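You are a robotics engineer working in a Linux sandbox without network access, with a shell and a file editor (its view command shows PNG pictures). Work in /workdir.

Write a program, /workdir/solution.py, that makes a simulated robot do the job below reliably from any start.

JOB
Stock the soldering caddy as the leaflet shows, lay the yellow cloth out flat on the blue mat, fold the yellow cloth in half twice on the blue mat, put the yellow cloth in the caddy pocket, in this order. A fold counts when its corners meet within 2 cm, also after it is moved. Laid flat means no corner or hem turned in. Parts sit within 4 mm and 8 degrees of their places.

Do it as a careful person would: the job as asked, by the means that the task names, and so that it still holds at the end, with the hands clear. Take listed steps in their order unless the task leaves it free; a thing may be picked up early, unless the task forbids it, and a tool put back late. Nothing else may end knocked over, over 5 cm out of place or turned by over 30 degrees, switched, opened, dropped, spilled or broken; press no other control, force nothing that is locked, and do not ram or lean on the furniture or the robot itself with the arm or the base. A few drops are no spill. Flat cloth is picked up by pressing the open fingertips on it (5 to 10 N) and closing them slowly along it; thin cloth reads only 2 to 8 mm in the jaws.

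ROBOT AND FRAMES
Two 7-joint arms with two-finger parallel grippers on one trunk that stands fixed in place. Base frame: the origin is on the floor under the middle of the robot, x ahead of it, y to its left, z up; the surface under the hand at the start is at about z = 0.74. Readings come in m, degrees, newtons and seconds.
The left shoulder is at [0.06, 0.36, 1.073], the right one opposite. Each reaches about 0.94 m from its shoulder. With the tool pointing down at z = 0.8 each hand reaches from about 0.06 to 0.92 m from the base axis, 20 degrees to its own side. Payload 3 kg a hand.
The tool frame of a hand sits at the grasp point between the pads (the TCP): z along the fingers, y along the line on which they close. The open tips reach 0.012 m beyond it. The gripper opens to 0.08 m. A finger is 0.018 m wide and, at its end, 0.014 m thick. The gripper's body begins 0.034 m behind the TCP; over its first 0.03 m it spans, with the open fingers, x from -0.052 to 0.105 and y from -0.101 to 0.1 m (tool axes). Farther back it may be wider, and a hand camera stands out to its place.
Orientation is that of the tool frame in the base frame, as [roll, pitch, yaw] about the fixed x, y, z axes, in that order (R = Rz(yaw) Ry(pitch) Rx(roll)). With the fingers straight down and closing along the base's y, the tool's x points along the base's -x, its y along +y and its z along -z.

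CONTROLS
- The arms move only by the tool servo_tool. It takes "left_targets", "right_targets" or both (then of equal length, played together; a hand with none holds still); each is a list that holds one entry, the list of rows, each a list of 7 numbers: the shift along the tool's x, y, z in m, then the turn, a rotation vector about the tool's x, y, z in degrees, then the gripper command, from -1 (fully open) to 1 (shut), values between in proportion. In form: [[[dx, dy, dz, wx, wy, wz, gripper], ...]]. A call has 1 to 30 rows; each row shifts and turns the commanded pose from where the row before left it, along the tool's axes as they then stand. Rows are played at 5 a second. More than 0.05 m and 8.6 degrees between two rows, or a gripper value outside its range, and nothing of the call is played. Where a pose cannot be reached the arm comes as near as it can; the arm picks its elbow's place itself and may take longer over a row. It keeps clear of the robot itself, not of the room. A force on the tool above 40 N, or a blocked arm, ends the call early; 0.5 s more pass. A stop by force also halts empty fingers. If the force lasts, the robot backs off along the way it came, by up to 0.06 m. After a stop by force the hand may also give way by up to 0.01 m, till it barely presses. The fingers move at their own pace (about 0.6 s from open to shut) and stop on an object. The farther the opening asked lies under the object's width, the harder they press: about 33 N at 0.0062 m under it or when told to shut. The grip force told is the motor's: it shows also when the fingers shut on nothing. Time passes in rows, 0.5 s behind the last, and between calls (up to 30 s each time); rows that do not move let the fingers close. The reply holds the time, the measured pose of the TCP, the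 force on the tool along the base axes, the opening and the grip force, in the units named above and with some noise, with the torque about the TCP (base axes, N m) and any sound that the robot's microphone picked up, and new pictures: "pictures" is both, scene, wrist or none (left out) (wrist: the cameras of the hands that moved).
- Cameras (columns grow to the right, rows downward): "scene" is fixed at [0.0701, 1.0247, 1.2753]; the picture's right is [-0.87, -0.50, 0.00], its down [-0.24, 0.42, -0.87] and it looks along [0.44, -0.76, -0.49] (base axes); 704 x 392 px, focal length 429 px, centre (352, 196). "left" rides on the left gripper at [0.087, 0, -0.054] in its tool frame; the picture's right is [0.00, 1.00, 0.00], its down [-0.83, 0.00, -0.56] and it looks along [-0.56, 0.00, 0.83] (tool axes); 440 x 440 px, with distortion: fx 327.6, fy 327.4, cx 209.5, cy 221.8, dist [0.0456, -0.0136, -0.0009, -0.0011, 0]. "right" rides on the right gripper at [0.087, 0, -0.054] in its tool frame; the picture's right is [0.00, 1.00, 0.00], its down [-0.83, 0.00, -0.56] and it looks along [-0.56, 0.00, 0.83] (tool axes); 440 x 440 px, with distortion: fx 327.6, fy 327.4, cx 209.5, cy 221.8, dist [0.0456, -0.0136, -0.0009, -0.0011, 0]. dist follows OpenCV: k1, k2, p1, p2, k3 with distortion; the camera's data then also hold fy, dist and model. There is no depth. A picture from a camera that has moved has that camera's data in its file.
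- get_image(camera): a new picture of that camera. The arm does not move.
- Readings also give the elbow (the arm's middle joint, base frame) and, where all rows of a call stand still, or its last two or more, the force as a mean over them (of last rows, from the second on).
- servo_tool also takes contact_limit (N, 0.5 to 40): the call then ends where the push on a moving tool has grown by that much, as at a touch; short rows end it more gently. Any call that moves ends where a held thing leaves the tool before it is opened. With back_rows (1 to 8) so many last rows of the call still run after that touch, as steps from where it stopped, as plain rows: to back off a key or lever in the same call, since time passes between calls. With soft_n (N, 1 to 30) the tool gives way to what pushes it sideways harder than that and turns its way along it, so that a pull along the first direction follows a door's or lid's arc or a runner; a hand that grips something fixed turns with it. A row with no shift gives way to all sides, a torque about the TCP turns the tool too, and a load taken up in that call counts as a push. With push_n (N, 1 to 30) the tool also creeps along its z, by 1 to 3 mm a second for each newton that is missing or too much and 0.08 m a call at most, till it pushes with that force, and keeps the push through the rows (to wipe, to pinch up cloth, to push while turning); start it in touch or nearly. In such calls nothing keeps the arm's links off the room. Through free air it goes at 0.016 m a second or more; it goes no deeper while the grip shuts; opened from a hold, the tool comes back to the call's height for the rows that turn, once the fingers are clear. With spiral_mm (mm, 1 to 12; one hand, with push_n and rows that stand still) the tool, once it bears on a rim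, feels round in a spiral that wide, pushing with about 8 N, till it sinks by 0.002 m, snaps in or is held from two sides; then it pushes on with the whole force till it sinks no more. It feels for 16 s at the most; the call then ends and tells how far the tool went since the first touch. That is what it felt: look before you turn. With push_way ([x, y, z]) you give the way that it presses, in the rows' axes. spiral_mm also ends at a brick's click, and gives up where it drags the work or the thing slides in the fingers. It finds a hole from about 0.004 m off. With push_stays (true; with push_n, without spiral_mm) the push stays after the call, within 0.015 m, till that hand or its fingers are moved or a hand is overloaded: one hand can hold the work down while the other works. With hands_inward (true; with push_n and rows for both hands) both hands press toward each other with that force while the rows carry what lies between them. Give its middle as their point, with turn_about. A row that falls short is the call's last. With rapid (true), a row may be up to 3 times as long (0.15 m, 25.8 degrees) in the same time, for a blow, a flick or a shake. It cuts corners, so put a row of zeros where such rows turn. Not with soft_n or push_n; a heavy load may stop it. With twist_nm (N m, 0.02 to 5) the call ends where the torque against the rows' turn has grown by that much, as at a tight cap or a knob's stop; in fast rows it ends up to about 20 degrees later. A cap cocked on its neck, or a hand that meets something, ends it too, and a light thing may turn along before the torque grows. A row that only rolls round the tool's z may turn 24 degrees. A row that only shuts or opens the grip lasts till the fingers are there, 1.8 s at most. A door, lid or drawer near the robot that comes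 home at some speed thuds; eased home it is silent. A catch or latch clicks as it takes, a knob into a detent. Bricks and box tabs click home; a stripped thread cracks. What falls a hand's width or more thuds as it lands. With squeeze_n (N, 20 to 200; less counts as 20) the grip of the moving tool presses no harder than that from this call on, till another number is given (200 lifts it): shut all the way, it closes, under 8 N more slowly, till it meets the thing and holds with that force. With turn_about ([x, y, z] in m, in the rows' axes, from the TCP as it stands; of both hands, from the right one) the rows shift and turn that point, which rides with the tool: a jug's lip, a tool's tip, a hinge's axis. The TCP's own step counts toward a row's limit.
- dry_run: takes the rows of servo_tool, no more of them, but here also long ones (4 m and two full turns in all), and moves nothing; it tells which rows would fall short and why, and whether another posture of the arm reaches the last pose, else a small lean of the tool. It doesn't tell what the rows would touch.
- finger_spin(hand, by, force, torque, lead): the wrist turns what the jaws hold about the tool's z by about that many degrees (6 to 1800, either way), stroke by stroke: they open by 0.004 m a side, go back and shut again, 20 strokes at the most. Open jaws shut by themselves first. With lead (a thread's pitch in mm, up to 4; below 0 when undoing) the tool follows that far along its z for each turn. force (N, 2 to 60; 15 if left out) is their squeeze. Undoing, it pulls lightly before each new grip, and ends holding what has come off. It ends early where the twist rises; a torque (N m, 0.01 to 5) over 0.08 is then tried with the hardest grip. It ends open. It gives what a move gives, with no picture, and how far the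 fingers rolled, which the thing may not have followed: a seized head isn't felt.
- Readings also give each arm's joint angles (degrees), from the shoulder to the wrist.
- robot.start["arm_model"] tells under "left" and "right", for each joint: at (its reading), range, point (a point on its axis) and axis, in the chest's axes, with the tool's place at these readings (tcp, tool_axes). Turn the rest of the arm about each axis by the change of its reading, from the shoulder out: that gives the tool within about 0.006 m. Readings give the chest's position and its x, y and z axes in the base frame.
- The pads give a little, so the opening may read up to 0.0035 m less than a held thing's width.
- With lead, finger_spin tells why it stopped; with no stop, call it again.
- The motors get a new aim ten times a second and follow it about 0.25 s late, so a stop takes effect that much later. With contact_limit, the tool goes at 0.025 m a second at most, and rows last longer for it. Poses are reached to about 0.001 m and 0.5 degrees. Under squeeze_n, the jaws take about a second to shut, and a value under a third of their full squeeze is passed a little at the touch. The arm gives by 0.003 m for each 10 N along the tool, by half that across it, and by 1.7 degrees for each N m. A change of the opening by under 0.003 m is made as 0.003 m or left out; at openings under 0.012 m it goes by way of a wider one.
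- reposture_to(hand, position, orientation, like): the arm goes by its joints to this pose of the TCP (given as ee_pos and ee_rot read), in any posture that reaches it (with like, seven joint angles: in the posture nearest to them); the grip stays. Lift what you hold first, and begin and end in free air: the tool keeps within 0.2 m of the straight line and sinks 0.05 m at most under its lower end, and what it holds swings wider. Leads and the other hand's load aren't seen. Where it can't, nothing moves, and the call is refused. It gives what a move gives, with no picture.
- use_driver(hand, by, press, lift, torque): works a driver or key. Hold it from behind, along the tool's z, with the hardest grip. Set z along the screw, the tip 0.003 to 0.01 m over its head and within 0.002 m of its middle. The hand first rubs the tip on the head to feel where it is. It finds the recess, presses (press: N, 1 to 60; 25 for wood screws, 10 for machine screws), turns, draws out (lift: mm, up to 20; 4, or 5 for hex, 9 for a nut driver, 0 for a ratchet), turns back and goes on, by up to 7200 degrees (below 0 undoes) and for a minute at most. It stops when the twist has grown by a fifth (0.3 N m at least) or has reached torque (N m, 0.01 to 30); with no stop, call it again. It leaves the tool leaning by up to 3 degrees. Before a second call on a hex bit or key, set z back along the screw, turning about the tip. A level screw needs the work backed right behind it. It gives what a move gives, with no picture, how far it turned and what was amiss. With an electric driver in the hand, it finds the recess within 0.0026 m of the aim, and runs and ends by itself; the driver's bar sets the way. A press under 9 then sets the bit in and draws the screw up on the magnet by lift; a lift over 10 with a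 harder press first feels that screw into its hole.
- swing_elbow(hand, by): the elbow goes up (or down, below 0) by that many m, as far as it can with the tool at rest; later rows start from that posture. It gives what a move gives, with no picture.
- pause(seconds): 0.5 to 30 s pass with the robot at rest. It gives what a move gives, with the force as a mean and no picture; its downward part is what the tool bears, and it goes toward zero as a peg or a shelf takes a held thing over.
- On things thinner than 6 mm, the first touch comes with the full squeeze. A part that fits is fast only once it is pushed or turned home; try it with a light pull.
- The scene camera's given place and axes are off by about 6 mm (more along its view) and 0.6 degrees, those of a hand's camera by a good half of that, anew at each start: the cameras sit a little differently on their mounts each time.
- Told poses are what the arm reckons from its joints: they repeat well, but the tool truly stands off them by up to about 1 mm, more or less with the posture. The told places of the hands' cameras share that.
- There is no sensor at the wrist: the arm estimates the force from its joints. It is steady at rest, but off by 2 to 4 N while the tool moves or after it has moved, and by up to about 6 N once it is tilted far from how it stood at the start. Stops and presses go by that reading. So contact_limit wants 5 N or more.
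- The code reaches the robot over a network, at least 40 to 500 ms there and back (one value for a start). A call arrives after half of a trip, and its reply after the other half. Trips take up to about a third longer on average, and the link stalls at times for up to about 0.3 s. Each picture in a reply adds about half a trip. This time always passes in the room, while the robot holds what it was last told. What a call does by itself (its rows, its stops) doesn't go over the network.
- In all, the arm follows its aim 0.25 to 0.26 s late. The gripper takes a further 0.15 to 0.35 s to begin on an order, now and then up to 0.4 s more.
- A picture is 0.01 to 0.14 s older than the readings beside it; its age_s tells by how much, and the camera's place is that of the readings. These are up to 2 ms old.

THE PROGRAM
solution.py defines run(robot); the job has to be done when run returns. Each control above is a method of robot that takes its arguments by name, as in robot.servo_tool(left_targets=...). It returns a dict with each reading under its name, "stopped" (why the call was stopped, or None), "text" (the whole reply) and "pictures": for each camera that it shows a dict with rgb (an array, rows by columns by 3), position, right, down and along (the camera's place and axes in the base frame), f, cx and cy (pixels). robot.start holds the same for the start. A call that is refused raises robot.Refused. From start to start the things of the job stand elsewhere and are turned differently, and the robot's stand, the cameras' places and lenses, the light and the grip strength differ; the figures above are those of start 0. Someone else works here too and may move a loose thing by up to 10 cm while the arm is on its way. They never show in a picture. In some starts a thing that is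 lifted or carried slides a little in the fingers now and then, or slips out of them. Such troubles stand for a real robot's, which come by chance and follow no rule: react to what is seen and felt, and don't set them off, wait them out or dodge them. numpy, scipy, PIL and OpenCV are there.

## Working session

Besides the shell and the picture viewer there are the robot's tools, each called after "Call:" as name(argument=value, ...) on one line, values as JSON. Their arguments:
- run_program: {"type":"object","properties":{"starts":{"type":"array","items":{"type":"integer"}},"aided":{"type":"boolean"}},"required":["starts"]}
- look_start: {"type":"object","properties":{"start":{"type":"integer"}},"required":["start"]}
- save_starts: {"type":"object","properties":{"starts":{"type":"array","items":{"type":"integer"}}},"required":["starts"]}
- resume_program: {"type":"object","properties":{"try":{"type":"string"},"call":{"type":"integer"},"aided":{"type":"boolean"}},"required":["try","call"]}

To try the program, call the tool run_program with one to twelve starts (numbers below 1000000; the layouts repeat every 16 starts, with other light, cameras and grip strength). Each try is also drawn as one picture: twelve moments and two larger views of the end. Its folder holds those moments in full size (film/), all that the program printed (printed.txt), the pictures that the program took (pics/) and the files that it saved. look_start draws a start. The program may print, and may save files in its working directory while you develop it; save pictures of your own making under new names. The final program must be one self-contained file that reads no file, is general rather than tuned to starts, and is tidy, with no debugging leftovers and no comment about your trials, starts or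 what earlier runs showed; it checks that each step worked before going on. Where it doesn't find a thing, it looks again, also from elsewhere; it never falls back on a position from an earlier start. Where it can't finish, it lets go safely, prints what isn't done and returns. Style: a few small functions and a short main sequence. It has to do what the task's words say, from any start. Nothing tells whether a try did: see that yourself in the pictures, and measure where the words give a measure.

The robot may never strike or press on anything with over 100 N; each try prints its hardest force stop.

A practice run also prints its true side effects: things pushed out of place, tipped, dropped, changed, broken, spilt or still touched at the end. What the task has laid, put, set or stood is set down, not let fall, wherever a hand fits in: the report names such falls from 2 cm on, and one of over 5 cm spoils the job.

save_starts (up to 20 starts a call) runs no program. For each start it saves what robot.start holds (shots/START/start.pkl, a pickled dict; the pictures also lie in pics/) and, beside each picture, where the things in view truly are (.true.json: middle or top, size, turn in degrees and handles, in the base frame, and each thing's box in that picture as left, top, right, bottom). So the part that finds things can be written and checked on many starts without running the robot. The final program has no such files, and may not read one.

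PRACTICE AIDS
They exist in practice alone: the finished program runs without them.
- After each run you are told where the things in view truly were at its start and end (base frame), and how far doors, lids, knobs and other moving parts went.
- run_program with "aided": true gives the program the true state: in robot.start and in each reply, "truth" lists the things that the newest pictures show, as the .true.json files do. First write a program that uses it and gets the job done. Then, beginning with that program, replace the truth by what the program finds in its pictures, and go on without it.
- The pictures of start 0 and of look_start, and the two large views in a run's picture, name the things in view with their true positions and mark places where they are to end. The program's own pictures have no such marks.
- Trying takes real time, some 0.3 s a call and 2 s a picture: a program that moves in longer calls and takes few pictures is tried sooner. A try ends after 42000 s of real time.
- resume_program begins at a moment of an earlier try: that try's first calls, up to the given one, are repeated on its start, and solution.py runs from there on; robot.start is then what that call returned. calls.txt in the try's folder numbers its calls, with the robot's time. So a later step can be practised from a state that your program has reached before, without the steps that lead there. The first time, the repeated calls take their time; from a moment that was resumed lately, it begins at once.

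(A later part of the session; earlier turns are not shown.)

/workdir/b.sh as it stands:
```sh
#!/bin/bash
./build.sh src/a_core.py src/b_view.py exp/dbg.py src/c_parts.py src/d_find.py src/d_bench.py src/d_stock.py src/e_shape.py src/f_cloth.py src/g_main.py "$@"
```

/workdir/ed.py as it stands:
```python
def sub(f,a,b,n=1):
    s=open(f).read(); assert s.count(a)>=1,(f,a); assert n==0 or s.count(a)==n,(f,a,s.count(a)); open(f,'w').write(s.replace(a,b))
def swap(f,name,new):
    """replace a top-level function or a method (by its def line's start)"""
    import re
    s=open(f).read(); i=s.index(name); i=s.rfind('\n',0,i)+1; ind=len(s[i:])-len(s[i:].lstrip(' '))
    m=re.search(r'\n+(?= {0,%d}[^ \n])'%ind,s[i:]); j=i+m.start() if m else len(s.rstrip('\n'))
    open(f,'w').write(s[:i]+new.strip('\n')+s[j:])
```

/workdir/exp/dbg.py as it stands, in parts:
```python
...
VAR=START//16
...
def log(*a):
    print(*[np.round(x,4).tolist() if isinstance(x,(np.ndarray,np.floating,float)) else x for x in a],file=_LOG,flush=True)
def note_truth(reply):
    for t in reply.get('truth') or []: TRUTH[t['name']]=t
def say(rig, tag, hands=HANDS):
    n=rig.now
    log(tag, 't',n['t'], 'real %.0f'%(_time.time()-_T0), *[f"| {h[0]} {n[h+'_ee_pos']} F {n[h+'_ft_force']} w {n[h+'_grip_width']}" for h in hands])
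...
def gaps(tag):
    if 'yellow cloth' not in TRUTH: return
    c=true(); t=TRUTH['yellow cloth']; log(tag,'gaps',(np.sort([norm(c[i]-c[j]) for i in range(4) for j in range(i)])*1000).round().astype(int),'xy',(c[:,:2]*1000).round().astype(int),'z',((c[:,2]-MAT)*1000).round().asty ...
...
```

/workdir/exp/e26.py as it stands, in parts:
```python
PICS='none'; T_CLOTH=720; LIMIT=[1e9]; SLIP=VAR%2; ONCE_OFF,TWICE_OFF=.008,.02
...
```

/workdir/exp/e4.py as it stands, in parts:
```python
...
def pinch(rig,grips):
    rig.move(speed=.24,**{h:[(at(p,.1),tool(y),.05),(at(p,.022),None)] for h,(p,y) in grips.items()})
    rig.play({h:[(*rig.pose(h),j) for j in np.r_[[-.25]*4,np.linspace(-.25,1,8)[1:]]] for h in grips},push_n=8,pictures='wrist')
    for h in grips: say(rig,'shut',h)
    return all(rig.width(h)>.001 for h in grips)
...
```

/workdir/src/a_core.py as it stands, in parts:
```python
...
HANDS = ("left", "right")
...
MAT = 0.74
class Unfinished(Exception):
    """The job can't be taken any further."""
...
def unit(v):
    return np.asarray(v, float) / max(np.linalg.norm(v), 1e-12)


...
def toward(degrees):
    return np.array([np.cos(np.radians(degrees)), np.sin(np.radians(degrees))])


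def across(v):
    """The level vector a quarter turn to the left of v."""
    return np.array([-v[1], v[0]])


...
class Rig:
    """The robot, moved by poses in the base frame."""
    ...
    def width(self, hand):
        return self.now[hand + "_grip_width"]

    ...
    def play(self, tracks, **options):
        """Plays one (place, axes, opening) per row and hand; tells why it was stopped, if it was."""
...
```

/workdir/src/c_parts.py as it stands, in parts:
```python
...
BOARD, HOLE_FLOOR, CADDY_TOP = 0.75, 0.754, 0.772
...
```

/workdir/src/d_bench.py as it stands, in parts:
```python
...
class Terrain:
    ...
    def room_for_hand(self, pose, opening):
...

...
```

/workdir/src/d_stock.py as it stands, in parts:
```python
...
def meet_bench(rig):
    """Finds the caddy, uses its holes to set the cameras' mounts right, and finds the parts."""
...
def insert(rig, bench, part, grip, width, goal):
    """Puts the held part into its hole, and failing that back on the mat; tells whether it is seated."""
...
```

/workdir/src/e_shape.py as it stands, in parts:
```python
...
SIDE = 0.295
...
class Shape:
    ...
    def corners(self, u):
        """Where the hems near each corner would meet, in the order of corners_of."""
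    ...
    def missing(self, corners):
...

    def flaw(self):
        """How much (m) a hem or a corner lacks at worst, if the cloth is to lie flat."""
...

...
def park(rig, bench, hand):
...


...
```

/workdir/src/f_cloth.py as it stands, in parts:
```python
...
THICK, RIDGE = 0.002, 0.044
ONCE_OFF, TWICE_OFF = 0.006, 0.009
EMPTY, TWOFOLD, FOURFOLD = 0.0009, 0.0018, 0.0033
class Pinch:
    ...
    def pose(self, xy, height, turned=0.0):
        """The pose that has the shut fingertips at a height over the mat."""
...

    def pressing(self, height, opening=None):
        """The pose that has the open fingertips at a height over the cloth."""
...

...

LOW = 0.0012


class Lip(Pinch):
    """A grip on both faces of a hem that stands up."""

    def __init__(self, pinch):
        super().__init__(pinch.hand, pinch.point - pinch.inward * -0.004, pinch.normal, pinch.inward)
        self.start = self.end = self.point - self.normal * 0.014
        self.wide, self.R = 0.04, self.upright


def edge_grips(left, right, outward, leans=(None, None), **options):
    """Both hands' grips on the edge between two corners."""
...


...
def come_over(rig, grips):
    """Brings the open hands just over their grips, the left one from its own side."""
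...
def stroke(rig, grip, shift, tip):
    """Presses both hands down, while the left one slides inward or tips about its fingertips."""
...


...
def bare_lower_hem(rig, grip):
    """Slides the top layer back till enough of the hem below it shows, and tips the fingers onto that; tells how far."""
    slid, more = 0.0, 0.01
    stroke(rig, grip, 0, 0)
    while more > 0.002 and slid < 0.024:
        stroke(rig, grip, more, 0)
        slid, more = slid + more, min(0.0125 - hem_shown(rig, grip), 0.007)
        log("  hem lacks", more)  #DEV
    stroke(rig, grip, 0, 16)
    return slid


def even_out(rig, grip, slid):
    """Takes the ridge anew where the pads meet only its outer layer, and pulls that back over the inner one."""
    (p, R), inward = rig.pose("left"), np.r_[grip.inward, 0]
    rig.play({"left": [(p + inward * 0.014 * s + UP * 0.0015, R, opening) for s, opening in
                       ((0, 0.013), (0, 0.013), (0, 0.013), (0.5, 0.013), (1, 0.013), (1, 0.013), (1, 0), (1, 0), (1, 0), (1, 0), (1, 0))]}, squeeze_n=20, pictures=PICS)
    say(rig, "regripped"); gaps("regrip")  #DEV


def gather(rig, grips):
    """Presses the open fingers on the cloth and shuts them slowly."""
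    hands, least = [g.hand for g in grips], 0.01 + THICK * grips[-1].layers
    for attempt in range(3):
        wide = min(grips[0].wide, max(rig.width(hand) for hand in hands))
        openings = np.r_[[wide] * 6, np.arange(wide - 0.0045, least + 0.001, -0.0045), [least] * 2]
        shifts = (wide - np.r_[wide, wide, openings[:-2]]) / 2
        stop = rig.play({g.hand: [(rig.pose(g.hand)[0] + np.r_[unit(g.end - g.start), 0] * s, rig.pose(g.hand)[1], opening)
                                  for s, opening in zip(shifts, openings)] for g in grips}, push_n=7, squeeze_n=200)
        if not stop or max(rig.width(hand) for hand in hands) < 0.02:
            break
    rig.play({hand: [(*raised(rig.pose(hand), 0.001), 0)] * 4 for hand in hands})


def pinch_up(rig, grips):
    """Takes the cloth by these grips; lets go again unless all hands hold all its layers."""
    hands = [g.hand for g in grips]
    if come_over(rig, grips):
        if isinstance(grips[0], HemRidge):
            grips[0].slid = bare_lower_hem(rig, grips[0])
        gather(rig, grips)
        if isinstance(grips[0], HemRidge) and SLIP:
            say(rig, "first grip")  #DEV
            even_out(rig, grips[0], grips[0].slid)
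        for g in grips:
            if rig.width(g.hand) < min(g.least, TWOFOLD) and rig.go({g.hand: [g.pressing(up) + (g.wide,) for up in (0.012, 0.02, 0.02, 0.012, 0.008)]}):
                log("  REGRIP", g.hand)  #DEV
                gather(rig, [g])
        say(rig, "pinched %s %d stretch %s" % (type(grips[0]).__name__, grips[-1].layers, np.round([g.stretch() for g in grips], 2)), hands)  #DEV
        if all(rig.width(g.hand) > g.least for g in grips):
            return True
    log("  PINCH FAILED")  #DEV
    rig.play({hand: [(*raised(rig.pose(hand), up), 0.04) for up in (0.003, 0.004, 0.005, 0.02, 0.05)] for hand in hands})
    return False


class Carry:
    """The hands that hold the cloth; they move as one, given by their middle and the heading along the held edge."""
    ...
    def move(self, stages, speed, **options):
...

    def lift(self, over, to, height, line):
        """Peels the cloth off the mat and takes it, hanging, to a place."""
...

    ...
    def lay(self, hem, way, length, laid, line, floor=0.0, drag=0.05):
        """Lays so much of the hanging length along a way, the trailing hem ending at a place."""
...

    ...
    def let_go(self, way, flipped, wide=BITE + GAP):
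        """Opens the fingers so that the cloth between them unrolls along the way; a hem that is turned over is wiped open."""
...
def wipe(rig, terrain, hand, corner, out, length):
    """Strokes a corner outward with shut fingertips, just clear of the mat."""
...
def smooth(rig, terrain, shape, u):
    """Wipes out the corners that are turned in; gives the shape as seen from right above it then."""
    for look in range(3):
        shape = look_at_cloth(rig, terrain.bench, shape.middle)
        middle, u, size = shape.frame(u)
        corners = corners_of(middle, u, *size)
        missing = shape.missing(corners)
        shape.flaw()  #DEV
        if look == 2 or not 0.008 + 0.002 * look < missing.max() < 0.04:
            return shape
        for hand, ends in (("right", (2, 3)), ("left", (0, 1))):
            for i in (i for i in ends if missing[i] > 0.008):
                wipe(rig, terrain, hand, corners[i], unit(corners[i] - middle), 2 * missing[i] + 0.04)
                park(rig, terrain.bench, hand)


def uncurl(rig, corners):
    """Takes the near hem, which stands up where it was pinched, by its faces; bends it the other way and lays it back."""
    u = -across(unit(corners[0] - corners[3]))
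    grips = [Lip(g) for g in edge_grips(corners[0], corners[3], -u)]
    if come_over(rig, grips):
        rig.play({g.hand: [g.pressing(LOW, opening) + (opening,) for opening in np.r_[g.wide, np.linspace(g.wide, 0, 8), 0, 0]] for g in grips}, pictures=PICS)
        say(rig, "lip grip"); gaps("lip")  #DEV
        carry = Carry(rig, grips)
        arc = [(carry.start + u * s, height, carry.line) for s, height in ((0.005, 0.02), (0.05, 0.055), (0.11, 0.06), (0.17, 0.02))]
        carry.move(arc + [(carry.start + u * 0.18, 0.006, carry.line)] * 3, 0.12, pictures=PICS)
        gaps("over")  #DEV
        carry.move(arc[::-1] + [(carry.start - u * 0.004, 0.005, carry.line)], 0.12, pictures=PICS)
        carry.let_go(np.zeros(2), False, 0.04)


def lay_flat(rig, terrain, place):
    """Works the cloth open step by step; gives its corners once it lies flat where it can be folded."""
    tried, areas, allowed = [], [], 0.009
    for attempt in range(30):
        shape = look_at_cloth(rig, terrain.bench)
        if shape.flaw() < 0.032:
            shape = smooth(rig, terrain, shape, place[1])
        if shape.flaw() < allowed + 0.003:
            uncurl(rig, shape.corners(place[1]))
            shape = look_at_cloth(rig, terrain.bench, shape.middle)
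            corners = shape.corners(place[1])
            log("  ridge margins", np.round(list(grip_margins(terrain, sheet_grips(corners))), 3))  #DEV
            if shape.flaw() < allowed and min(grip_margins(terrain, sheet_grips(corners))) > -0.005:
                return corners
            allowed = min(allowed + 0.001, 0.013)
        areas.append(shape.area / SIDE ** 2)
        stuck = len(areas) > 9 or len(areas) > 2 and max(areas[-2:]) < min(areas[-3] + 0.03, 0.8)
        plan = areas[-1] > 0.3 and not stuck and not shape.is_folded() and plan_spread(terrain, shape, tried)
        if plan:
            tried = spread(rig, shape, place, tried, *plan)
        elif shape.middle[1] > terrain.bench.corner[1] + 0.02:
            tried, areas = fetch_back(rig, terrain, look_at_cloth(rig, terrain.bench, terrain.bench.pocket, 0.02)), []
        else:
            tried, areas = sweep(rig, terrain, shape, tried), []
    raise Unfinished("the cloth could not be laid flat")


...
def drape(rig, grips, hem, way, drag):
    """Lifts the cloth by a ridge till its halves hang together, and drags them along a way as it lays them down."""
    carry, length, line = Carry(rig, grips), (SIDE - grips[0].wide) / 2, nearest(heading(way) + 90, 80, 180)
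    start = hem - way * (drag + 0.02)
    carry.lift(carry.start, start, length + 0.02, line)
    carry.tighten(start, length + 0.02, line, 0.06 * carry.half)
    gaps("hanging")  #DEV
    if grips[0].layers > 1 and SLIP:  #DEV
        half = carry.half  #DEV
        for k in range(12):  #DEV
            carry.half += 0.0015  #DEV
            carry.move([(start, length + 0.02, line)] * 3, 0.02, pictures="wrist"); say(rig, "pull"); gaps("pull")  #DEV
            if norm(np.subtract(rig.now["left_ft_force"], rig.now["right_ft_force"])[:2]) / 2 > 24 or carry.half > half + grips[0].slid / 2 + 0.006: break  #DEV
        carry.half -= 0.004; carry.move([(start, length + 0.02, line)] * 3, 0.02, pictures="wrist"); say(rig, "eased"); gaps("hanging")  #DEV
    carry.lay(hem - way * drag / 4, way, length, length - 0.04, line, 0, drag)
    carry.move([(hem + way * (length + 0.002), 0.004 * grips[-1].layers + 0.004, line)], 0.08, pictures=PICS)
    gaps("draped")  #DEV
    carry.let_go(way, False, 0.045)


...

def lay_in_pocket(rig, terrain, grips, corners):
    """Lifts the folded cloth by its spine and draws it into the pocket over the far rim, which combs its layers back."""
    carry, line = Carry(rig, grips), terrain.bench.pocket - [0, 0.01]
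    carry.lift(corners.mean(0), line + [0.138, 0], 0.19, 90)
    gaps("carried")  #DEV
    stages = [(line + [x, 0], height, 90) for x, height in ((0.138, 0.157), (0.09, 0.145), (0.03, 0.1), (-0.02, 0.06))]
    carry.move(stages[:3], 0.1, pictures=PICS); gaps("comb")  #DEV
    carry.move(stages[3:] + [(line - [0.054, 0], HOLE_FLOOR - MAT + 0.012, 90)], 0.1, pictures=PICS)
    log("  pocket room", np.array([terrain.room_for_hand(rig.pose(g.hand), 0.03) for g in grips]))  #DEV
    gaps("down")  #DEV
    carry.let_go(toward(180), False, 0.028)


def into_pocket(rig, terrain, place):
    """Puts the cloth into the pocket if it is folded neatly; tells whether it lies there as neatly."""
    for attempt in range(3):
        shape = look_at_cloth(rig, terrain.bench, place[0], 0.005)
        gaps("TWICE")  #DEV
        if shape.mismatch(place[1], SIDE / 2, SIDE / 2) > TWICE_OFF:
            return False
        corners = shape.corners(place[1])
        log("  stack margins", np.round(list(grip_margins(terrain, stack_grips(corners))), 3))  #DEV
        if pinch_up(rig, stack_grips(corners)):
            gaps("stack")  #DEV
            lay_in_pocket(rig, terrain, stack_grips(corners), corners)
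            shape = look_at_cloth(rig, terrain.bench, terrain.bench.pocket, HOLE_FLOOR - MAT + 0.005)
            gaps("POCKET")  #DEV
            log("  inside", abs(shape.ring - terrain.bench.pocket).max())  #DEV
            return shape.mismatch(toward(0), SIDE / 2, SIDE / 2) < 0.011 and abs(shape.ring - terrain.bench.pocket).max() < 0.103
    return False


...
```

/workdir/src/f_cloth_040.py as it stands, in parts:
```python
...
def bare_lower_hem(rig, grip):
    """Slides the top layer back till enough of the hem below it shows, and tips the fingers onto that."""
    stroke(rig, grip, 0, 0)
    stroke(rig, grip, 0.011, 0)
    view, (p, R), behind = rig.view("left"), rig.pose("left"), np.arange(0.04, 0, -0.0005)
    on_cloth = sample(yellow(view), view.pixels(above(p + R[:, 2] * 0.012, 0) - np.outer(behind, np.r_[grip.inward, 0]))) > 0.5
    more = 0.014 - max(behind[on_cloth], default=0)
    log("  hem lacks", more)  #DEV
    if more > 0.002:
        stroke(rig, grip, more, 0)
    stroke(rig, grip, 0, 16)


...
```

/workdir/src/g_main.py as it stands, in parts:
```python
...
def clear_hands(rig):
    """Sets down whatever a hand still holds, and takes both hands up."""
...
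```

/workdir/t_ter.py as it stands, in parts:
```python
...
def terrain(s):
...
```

```bash
cd /workdir && sed -n 152,160p runs/043_start697/log.txt | cut -c1-200; cat ed.py; cat exp/e24.py; cat build.sh; cat src/b_view.py
```

```text
  fetch back
pinched Ridge 4 stretch [0.11] t 593.5 real 3396 | r [0.4887, 0.0276, 0.7707] F [0.6, 0.1, 5.2] w 0.0024
state [[0.526, -0.192, 0.743], [0.609, -0.236, 0.741], [0.627, -0.443, 0.741], [0.528, -0.285, 0.741]] open 0.39 top 0.769 
  flat? 0.369 [0.1242, 0.291] [0.014, 0.025, 0.049, 0.024] 0.041
  flat? 0.369 [0.1242, 0.291] [0.014, 0.025, 0.049, 0.024] 0.041
  plan 0.8726 left [[0.5311, -0.1977], [0.6248, -0.386]] 0.058
  SHORT 620.5 {'left': [0.001, 0.001, 0.003, -0.163, -0.252, -0.27]}
pinched Pinch 1 stretch [0.25 0.07] t 632.9 real 3638 | l [0.5061, -0.22, 0.7538] F [1.3, -0.1, 2.8] w 0.0048 | r [0.5897, -0.3936, 0.755] F [1.8, -1.3, 7.1] w 0.0027
  STOP 642.6 stopped in row 19 (left hand): the force on the tool changed by as much as was asked; the commanded pose now lies on the row's line, as far along as t
def sub(f,a,b,n=1):
    s=open(f).read(); assert s.count(a)>=1,(f,a); assert n==0 or s.count(a)==n,(f,a,s.count(a)); open(f,'w').write(s.replace(a,b))
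def swap(f,name,new):
    """replace a top-level function or a method (by its def line's start)"""
    import re
    s=open(f).read(); i=s.index(name); i=s.rfind('\n',0,i)+1; ind=len(s[i:])-len(s[i:].lstrip(' '))
    m=re.search(r'\n+(?= {0,%d}[^ \n])'%ind,s[i:]); j=i+m.start() if m else len(s.rstrip('\n'))
    open(f,'w').write(s[:i]+new.strip('\n')+s[j:])
PICS='wrist'; T_STOCK=950; T_CLOTH=800; LIMIT=[1e9]
_look,_advance=look_at_cloth,advance
def look_at_cloth(rig,bench,middle=None,height=.002):
    if middle is None and rig.now['t']>LIMIT[0]: raise Unfinished('time')
    return _look(rig,bench,middle,height)
def advance(rig,bench,aside):
    if rig.now['t']>T_STOCK: raise Unfinished('stock time')
    return _advance(rig,bench,aside)
def run(robot):
    import traceback
    rig=Rig(robot); note_truth(robot.start); bench=meet_bench(rig)
    log('SETUP',START,(bench.caddy[0].round(4).tolist(),rig.mount['left'].round(4).tolist(),rig.mount['right'].round(4).tolist()))
    for step in (stock,stow_cloth):
        try: step(rig,bench); print(step.__name__,'done',rig.now['t'])
        except Unfinished as why: print('UNFINISHED',why); clear_hands(rig)
        except Exception: log(traceback.format_exc()); print('CRASH',step.__name__); clear_hands(rig)
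        say(rig,'END '+step.__name__); LIMIT[0]=rig.now['t']+T_CLOTH
#!/bin/bash
cd /workdir; for f in "$@"; do cat $f; echo; echo; done > solution.py; python3 -m py_compile solution.py && wc -l solution.py
# ---------------------------------------------------------------- seeing

class View:
    """A hand camera's picture; mount corrects the camera's told place (shift and turn, in its own axes)."""

    def __init__(self, shot, mount, fingers=()):
        self.shot, self.fingers = shot, fingers
        self.rgb = cv2.GaussianBlur(shot["rgb"].astype(np.float32), (0, 0), 0.6)
        self.K = np.array([[shot["f"], 0, shot["cx"]], [0, shot.get("fy", shot["f"]), shot["cy"]], [0, 0, 1]])
        self.dist = np.array(shot.get("dist", np.zeros(5)), float)
        self.aim(mount)

    def aim(self, mount):
        told = np.c_[self.shot["right"], self.shot["down"], self.shot["along"]]
        self.R = (Rotation.from_matrix(told) * Rotation.from_rotvec(mount[3:])).as_matrix()
        self.at = self.shot["position"] + told @ mount[:3]

    def pixels(self, points):
        c = (points - self.at) @ self.R
        x, y = (np.clip(c[..., i] / np.maximum(c[..., 2], 1e-6), -1.5, 1.5) for i in (0, 1))
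        k1, k2, p1, p2, _ = self.dist
        r2 = x * x + y * y
        gain = 1 + r2 * (k1 + k2 * r2)
        u = x * gain + 2 * p1 * x * y + p2 * (r2 + 2 * x * x)
        v = y * gain + p1 * (r2 + 2 * y * y) + 2 * p2 * x * y
        return np.stack([u * self.K[0, 0] + self.K[0, 2], v * self.K[1, 1] + self.K[1, 2]], -1)

    def on_level(self, pixels, z):
        flat = cv2.undistortPoints(np.array(pixels, float).reshape(-1, 1, 2), self.K, self.dist)[:, 0]
        rays = np.c_[flat, np.ones(len(flat))] @ self.R.T
        return self.at + rays * ((z - self.at[2]) / rays[:, 2:])

    def scale(self, point):
        """Pixels a metre at a point."""
        return self.K[0, 0] / max((point - self.at) @ self.R[:, 2], 0.05)

    def covered_by(self, solids, wider=0):
        """The pixels behind convex solids, each given by its corners."""
        mask = np.zeros(self.rgb.shape[:2], np.uint8)
        for corners in solids:
            cv2.fillConvexPoly(mask, cv2.convexHull(np.int32(self.pixels(corners) * 16)), 1, shift=4)
        return cv2.dilate(mask, np.ones((2 * wider + 1,) * 2)) > 0


def camera_at(place, yaw=0.0, pitch=34.0):
    """The tool pose that puts the hand's camera at a place; at the usual pitch it looks straight down."""
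    R = tool(yaw, pitch)
    return place - R @ LENS, R


def sample(image, pixels, outside=0.0):
    """An image's values at an array of pixels."""
    image, places = np.float32(image), np.float32(pixels).reshape(-1, pixels.shape[-2], 2)
    values = cv2.remap(image, places, None, cv2.INTER_LINEAR, borderValue=(outside,) * 3)
    return values.reshape(pixels.shape[:-1] + image.shape[2:])


def blurred(mask, sigma):
    return cv2.GaussianBlur(np.float32(mask), (0, 0), sigma)


def yellow(view):
    r, g, b = view.rgb.transpose(2, 0, 1)
    return (np.minimum(r, g) - b > 0.35 * r + 4) & (g > 0.62 * r) & (r > 0.9 * g)


def blue(view):
    r, g, b = view.rgb.transpose(2, 0, 1)
    return (b > 1.15 * r + 3) & (g > r)


def outline(view, solids):
    """Points round the silhouette of convex solids, with their outward normals in the picture."""
    points, normals = [], []
    for corners in solids:
        pixels = view.pixels(corners)
        hull = cv2.convexHull(np.float32(pixels), returnPoints=False)[:, 0]
        hull = np.r_[hull, hull[0]]
        sides = np.diff(pixels[hull], axis=0)
        along = np.r_[0, np.cumsum(norm(sides))]
        steps = np.linspace(0, along[-1], int(min(along[-1] / 3, 90)) + 3)[1:-1]
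        points.append(np.stack([np.interp(steps, along, c) for c in corners[hull].T], 1))
        sides = sides[np.searchsorted(along, steps) - 1]
        normals.append(sides[:, ::-1] * [1, -1] / norm(sides)[:, None])
    points, normals = np.vstack(points), np.vstack(normals)
    outer = sample(view.covered_by(solids), view.pixels(points) + 2 * normals) < 0.5
    return points[outer], normals[outer]


def edges(view, inside, solids, reach):
    """Where the picture has the solids' outline: its points, their true pixels, the normals and weights."""
    points, normals = outline(view, solids)
    if len(points):
        seen = ~np.isnan(sample(inside, view.pixels(points), np.nan))
        points, normals = points[seen], normals[seen]
    if not len(points):
        return points, normals, normals, np.zeros(0)
    steps, start = np.arange(-reach - 2, reach + 2.1, 0.5), view.pixels(points)
    lines = start[:, None] + normals[:, None] * steps[:, None]
    rgb, inside, steps = sample(view.rgb, lines), sample(inside, lines, np.nan), steps[4:-4]
    gate = np.nan_to_num(np.clip(inside[:, :-8] - inside[:, 8:], 0, 1))
    sharp = norm(rgb[:, 5:-3] - rgb[:, 3:-5]) * gate
    best = steps[np.argmax(sharp * np.exp(-(steps / reach) ** 2 / 2), 1)]
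    peak = (sharp * (abs(steps - best[:, None]) < 1.6)) ** 3 + 1e-9
    shifts = peak @ steps / peak.sum(1)
    return points, start + normals * shifts[:, None], normals, np.clip(peak.max(1) ** (1 / 3) / 15 - 0.15, 0, 1)


def misfit(view, points, pixels, normals, weights):
    return ((view.pixels(points) - pixels) * normals).sum(1) * weights


def best_fit(misfits, x, reach):
    """The numbers (in units of how far they may be off) that leave the least misfit, stray edges aside."""
    soft = max(reach / 5, 0.4)
    return least_squares(lambda x: np.r_[np.arcsinh(np.concatenate(misfits(x)) / soft) * soft, x], x, max_nfev=8, diff_step=None).x
```

```bash
cd /workdir && cp src/f_cloth.py src/f_cloth_043.py && cat > /tmp/e1.py <<'E'
import sys; sys.path.insert(0,'/workdir')
from ed import *
F='src/f_cloth.py'
sub(F,'ONCE_OFF, TWICE_OFF = 0.006, 0.009','ONCE_OFF, TWICE_OFF, STOWED_OFF = 0.007, 0.009, 0.015')
sub(F,'SIDE / 2, SIDE / 2) < 0.011 and','SIDE / 2, SIDE / 2) < STOWED_OFF and')
s=open(F).read(); i=s.index('def even_out'); j=s.index('def gather'); open(F,'w').write(s[:i]+s[j:])
sub(F,'''            grips[0].slid = bare_lower_hem(rig, grips[0])
''','''            bare_lower_hem(rig, grips[0])
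''')
sub(F,'''        if isinstance(grips[0], HemRidge) and SLIP:
            say(rig, "first grip")  #DEV
            even_out(rig, grips[0], grips[0].slid)
''','')
sub(F,'''onto that; tells how far."""''','''onto that."""''')
sub(F,'''    stroke(rig, grip, 0, 16)
    return slid
''','''    stroke(rig, grip, 0, 16)
''')
s=open(F).read(); i=s.index('    if grips[0].layers > 1 and SLIP'); j=s.index('    carry.lay(hem - way * drag / 4'); open(F,'w').write(s[:i]+s[j:])
sub(F,'''LOW = 0.0012


''','')
swap(F,'class Lip(',"""
class Lip(Pinch):
    \"\"\"A grip on both faces of a hem that stands up; the fingers pass over one that lies flat.\"\"\"

    def __init__(self, pinch):
        super().__init__(pinch.hand, pinch.point + pinch.inward * 0.004, pinch.normal, pinch.inward)
        self.start = self.end = self.point - self.normal * 0.014
        self.wide, self.R = 0.04, self.upright
""")
swap(F,'def uncurl(','''
def uncurl(rig, corners):
    """Takes the near hem by its faces where a pinch has left it standing up; bends it the other way and lays it back."""
    u = -across(unit(corners[0] - corners[3]))
    grips = [Lip(g) for g in edge_grips(corners[0], corners[3], -u)]
    if not come_over(rig, grips):
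        return
    rig.play({g.hand: [g.pressing(0.004, w) + (w,) for w in np.r_[g.wide, np.linspace(g.wide, 0, 8), 0, 0]] for g in grips})
    say(rig, "lip grip")  #DEV
    held = [g for g in grips if rig.width(g.hand) > EMPTY]
    for g in set(grips) - set(held):
        rig.lift([g.hand], 0.1)
    if held:
        carry, way = Carry(rig, held), u if len(held) > 1 else 0.7 * u + 0.4 * held[0].inward
        arc = [(carry.start + way * s, height, carry.line) for s, height in ((0.005, 0.025), (0.05, 0.055), (0.11, 0.06), (0.17, 0.022))]
        carry.move(arc + [(carry.start + way * 0.18, 0.01, carry.line)] * 3 + arc[::-1] + [(carry.start - u * 0.004, back(), carry.line)], 0.12)
        carry.let_go(np.zeros(2), False, 0.04)
''')
sub(F,'''        for hand, ends in (("right", (2, 3)), ("left", (0, 1))):
            for i in (i for i in ends if missing[i] > 0.008):
                wipe(rig, terrain, hand, corners[i], unit(corners[i] - middle), 2 * missing[i] + 0.04)
                park(rig, terrain.bench, hand)
''','''        for i in np.nonzero(missing > 0.008)[0]:
            park(rig, terrain.bench, HANDS[i < 2])
            wipe(rig, terrain, HANDS[i >= 2], corners[i], unit(corners[i] - middle), 2 * missing[i] + 0.04)
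''')
E
python3 /tmp/e1.py && grep -n "HANDS\[i" src/f_cloth.py && python3 -c "
import numpy as np
i=np.nonzero(np.array([1,0,1])>0)[0][0]
try: print(('a','b')[i<2])
except Exception as e: print(e)
print(np.__version__)"
```

```text
439:            park(rig, terrain.bench, HANDS[i < 2])
440:            wipe(rig, terrain, HANDS[i >= 2], corners[i], unit(corners[i] - middle), 2 * missing[i] + 0.04)
tuple indices must be integers or slices, not numpy.bool
2.3.5
```

```bash
cd /workdir && cat > /tmp/e2.py <<'E'
import sys; sys.path.insert(0,'/workdir')
from ed import *
F='src/f_cloth.py'
sub(F,'''        for i in np.nonzero(missing > 0.008)[0]:
            park(rig, terrain.bench, HANDS[i < 2])
            wipe(rig, terrain, HANDS[i >= 2], corners[i], unit(corners[i] - middle), 2 * missing[i] + 0.04)
''','''        for i in (i for i in (2, 3, 0, 1) if missing[i] > 0.008):
            park(rig, terrain.bench, HANDS[i < 2])
            wipe(rig, terrain, HANDS[i >= 2], corners[i], unit(corners[i] - middle), 2 * missing[i] + 0.04)
''')
sub(F,'if shape.flaw() < allowed + 0.003:','if shape.flaw() < 0.015:')
swap(F,'def lay_in_pocket(','''
def lay_in_pocket(rig, terrain, grips, corners):
    """Lifts the folded cloth by its spine and draws it into the pocket over the far rim, which combs its layers back."""
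    carry, line = Carry(rig, grips), terrain.bench.pocket - [0, 0.01]
    carry.lift(corners.mean(0), line + [0.138, 0], 0.19, 90)
    gaps("carried")  #DEV
    stages = (0.138, 0.157), (0.09, 0.145), (0.03, 0.1), (-0.02, 0.06), (-0.054, HOLE_FLOOR - MAT + 0.012)
    carry.move([(line + [x, 0], height, 90) for x, height in stages], 0.1, pictures=PICS)
    log("  pocket room", np.array([terrain.room_for_hand(rig.pose(g.hand), 0.03) for g in grips]))  #DEV
    gaps("down")  #DEV
    carry.let_go(toward(180), False, 0.028)
''')
E
python3 /tmp/e2.py; grep -n "#DEV" src/{a_core,b_view,c_parts,d_find,d_bench,d_stock,e_shape,f_cloth,g_main}.py | grep -v -E ":\s+(log|say|gaps|tell|cl|aimed|note_truth)\(" | cut -c1-200; grep -n "can_reach\|def \(stretch\|hem_shown\)" src/{d_stock,f_cloth}.py | cut -c1-120
```

```text
src/c_parts.py:98:    fit_caddy.last = marks, misfits(x)  #DEV
src/d_find.py:122:    locate.fits = fits[1:]  #DEV
src/d_find.py:124:    return support  #DEV
src/d_bench.py:92:        q = next((q for q in places if self.room(q + palm).min() > 0), p)  #DEV
src/d_stock.py:65:        if part.seated:  #DEV
src/d_stock.py:66:            q, sup = refine(views, [likeness(v, part, bench.parts) for v in views], part, part.pose, ANY_WAY, (6, 4, 3, 2))  #DEV
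src/f_cloth.py:435:        shape.flaw()  #DEV
src/d_stock.py:206:            if all(terrain.room_for_hand(row, 0.08) > 0.004 and bench.under_shelf(row) for row in hig
src/f_cloth.py:42:    def stretch(self):
src/f_cloth.py:128:def hem_shown(rig, grip):
```

```bash
cd /workdir && cat > exp/e27.py <<'E'
PICS='none'; T_STOCK=1050; T_CLOTH=1150; LIMIT=[1e9]; BACKS=[VAR+START]
_look,_advance,_flat=look_at_cloth,advance,lay_flat
def back():
    BACKS[0]+=1; b=(.012,.022)[BACKS[0]%2]; log('  BACK',b); return b
def look_at_cloth(rig,bench,middle=None,height=.002):
    if middle is None and rig.now['t']>LIMIT[0]: raise Unfinished('time')
    return _look(rig,bench,middle,height)
def advance(rig,bench,aside):
    if rig.now['t']>T_STOCK: raise Unfinished('stock time')
    return _advance(rig,bench,aside)
def lay_flat(*a):
    global PICS
    PICS='none'; r=_flat(*a); PICS='wrist'; return r
def run(robot):
    import traceback
    rig=Rig(robot); note_truth(robot.start); bench=meet_bench(rig)
    log('SETUP',START,(bench.caddy[0].round(4).tolist(),rig.mount['left'].round(4).tolist(),rig.mount['right'].round(4).tolist()))
    for step in (stock,stow_cloth):
        try: step(rig,bench); print(step.__name__,'done',rig.now['t'])
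        except Unfinished as why: print('UNFINISHED',why); clear_hands(rig)
        except Exception: log(traceback.format_exc()); print('CRASH',step.__name__); clear_hands(rig)
        say(rig,'END '+step.__name__); LIMIT[0]=rig.now['t']+T_CLOTH
E
./b.sh exp/e27.py && cat >> t_smoke.py <<'E'
E
cat fake.py | head -60; timeout 280 python3 t_smoke.py 1 | head -20
```

```text
1917 solution.py
# smoke test: a robot that only integrates rows and hands out saved pictures
from off import *
import pickle
from scipy.spatial.transform import Rotation as Ro
class Fake:
    class Refused(Exception): pass
    def __init__(s,start,files):
        s.start=pickle.load(open(f'/workdir/shots/{start%16}/start.pkl','rb')); s.start['truth']=list(start_truth(start).values()); s.n=dict(s.start); s.files=list(files); s.calls=0
    def servo_tool(s,**k):
        s.calls+=1; n=dict(s.n)
        for h in('left','right'):
            if h+'_targets' in k:
                rows=k[h+'_targets'][0]; assert 1<=len(rows)<=30,len(rows)
                p=np.array(n[h+'_ee_pos']); R=Ro.from_euler('xyz',n[h+'_ee_rot'],degrees=True)
                for r in rows:
                    assert np.linalg.norm(r[:3])<=.05 and np.linalg.norm(r[3:6])<=8.6,r
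                    p=p+R.apply(r[:3]); R=R*Ro.from_rotvec(r[3:6],degrees=True); assert p[2]>.750,p
                n[h+'_ee_pos']=p.round(4).tolist(); n[h+'_ee_rot']=R.as_euler('xyz',degrees=True).round(2).tolist(); n[h+'_grip_width']=max(.004,(1-r[6])*.04)
        if 'left_targets' in k and 'right_targets' in k: assert len(k['left_targets'][0])==len(k['right_targets'][0])
        n['text']=''; n['t']=round(n['t']+len(rows)/5+.7,1); s.n=n; return n
    def reposture_to(s,**k): return s.n
    def dry_run(s,**k): return {'text':'every row is in reach'}
    def get_image(s,camera):
        if s.n[camera+'_ee_pos'][2]>1.1 and len(s.files)>1 or not hasattr(s,'f'): s.f=s.files.pop(0)
        return {'pictures':{camera:shot(s.f)}}
if __name__=='__main__':
    r=Fake(49,[f'runs/010_start49/pics/{k:03d}_right.png' for k in (80,89,97,97,97)])
    S.corner_below=lambda rig,hand,way,outward: rig.pose(hand)[0][:2]+way*.07+outward*.018
    S.note_truth(r.start); S.run(r); print(r.calls,r.n['t']); print(open('/tmp/off/log.txt').read()[-1500:])
st done 14.5
stow_cloth done 425.7
171 425.7
1.0, 1.0, 1.0, 1.0] 0.986
  strip margins [0.146, 0.108, 0.049, 0.093, 0.067]
  hem lacks 0.004
  hem lacks -0.0005
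pinched HemRidge 2 stretch [0.17 0.13] t 168.1 real 2 | l [0.4899, -0.1512, 0.7651] F [0.0, -0.1, 0.1] w 0.004 | r [0.5847, -0.2251, 0.7676] F [0.0, 0.0, 0.1] w 0.004
tightened 0.120 to 0.130 t 173.5 real 2 | l [0.7075, -0.0227, 0.9] F [0.0, -0.1, 0.1] w 0.004 | r [0.7726, -0.1355, 0.9001] F [0.0, 0.0, 0.1] w 0.004
  folded? [-1.4, -1.7, -1.5, -2.3] missing [1.0, 1.0, 1.0, 1.0] 0.974
  stack margins [0.185, 0.093, 0.039, 0.118, 0.088]
pinched Pinch 4 stretch [0.18 0.09] t 202.4 real 2 | l [0.5304, -0.1268, 0.774] F [0.0, -0.1, 0.1] w 0.004 | r [0.594, -0.2369, 0.7758] F [0.0, 0.0, 0.1] w 0.004
  pocket room [0.012400000356137753, 0.014999999664723873]
  inside 0.0888
  folded? [22.9, -5.6, 22.5, -5.4] missing [1.0, 1.0, 1.0, 1.0] 1.108
  fetch back
pinched Ridge 4 stretch [0.21] t 236.0 real 3 | r [0.5327, 0.1251, 0.783] F [0.0, 0.0, 0.1] w 0.004
  plan 2.8185 left [[0.6507, -0.0482], [0.6507, -0.3122]] 0.144
pinched Pinch 1 stretch [0.22 0.09] t 264.1 real 3 | l [0.6142, -0.0482, 0.7644] F [0.0, -0.1, 0.1] w 0.004 | r [0.6142, -0.3122, 0.7644] F [0.0, 0.0, 0.1] w 0.004
tightened 0.264 to 0.284 t 269.9 real 3 | l [0.6155, -0.0291, 1.042] F [0.0, -0.1, 0.1] w 0.004 | r [0.6794, -0.3059, 1.042] F [0.0, 0.0, 0.1] w 0.004
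```

```bash
cd /workdir && cat b.sh && wc -l src/*.py exp/dbg.py exp/e27.py solution.py && cat exp/e27.py
```

```text
#!/bin/bash
./build.sh src/a_core.py src/b_view.py exp/dbg.py src/c_parts.py src/d_find.py src/d_bench.py src/d_stock.py src/e_shape.py src/f_cloth.py src/g_main.py "$@"
   309 src/a_core.py
   116 src/b_view.py
    52 src/b_view_old.py
    31 src/c_bench.py
    31 src/c_bench_old.py
    99 src/c_parts.py
    96 src/core0.py
    94 src/d_bench.py
   148 src/d_find.py
   358 src/d_stock.py
   285 src/e_cloth.py
   127 src/e_shape.py
    77 src/e_shape_028.py
    93 src/e_shape_033.py
   120 src/e_shape_038.py
   571 src/f_cloth.py
   256 src/f_cloth_021.py
   317 src/f_cloth_024.py
   356 src/f_cloth_028.py
   368 src/f_cloth_033.py
   474 src/f_cloth_038.py
   528 src/f_cloth_039.py
   560 src/f_cloth_040.py
   592 src/f_cloth_043.py
    21 src/g_main.py
    34 src/view0.py
    30 exp/dbg.py
    22 exp/e27.py
  1917 solution.py
  8082 total
PICS='none'; T_STOCK=1050; T_CLOTH=1150; LIMIT=[1e9]; BACKS=[VAR+START]
_look,_advance,_flat=look_at_cloth,advance,lay_flat
def back():
    BACKS[0]+=1; b=(.012,.022)[BACKS[0]%2]; log('  BACK',b); return b
def look_at_cloth(rig,bench,middle=None,height=.002):
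    if middle is None and rig.now['t']>LIMIT[0]: raise Unfinished('time')
    return _look(rig,bench,middle,height)
def advance(rig,bench,aside):
    if rig.now['t']>T_STOCK: raise Unfinished('stock time')
    return _advance(rig,bench,aside)
def lay_flat(*a):
    global PICS
    PICS='none'; r=_flat(*a); PICS='wrist'; return r
def run(robot):
    import traceback
    rig=Rig(robot); note_truth(robot.start); bench=meet_bench(rig)
    log('SETUP',START,(bench.caddy[0].round(4).tolist(),rig.mount['left'].round(4).tolist(),rig.mount['right'].round(4).tolist()))
    for step in (stock,stow_cloth):
        try: step(rig,bench); print(step.__name__,'done',rig.now['t'])
        except Unfinished as why: print('UNFINISHED',why); clear_hands(rig)
        except Exception: log(traceback.format_exc()); print('CRASH',step.__name__); clear_hands(rig)
        say(rig,'END '+step.__name__); LIMIT[0]=rig.now['t']+T_CLOTH
```

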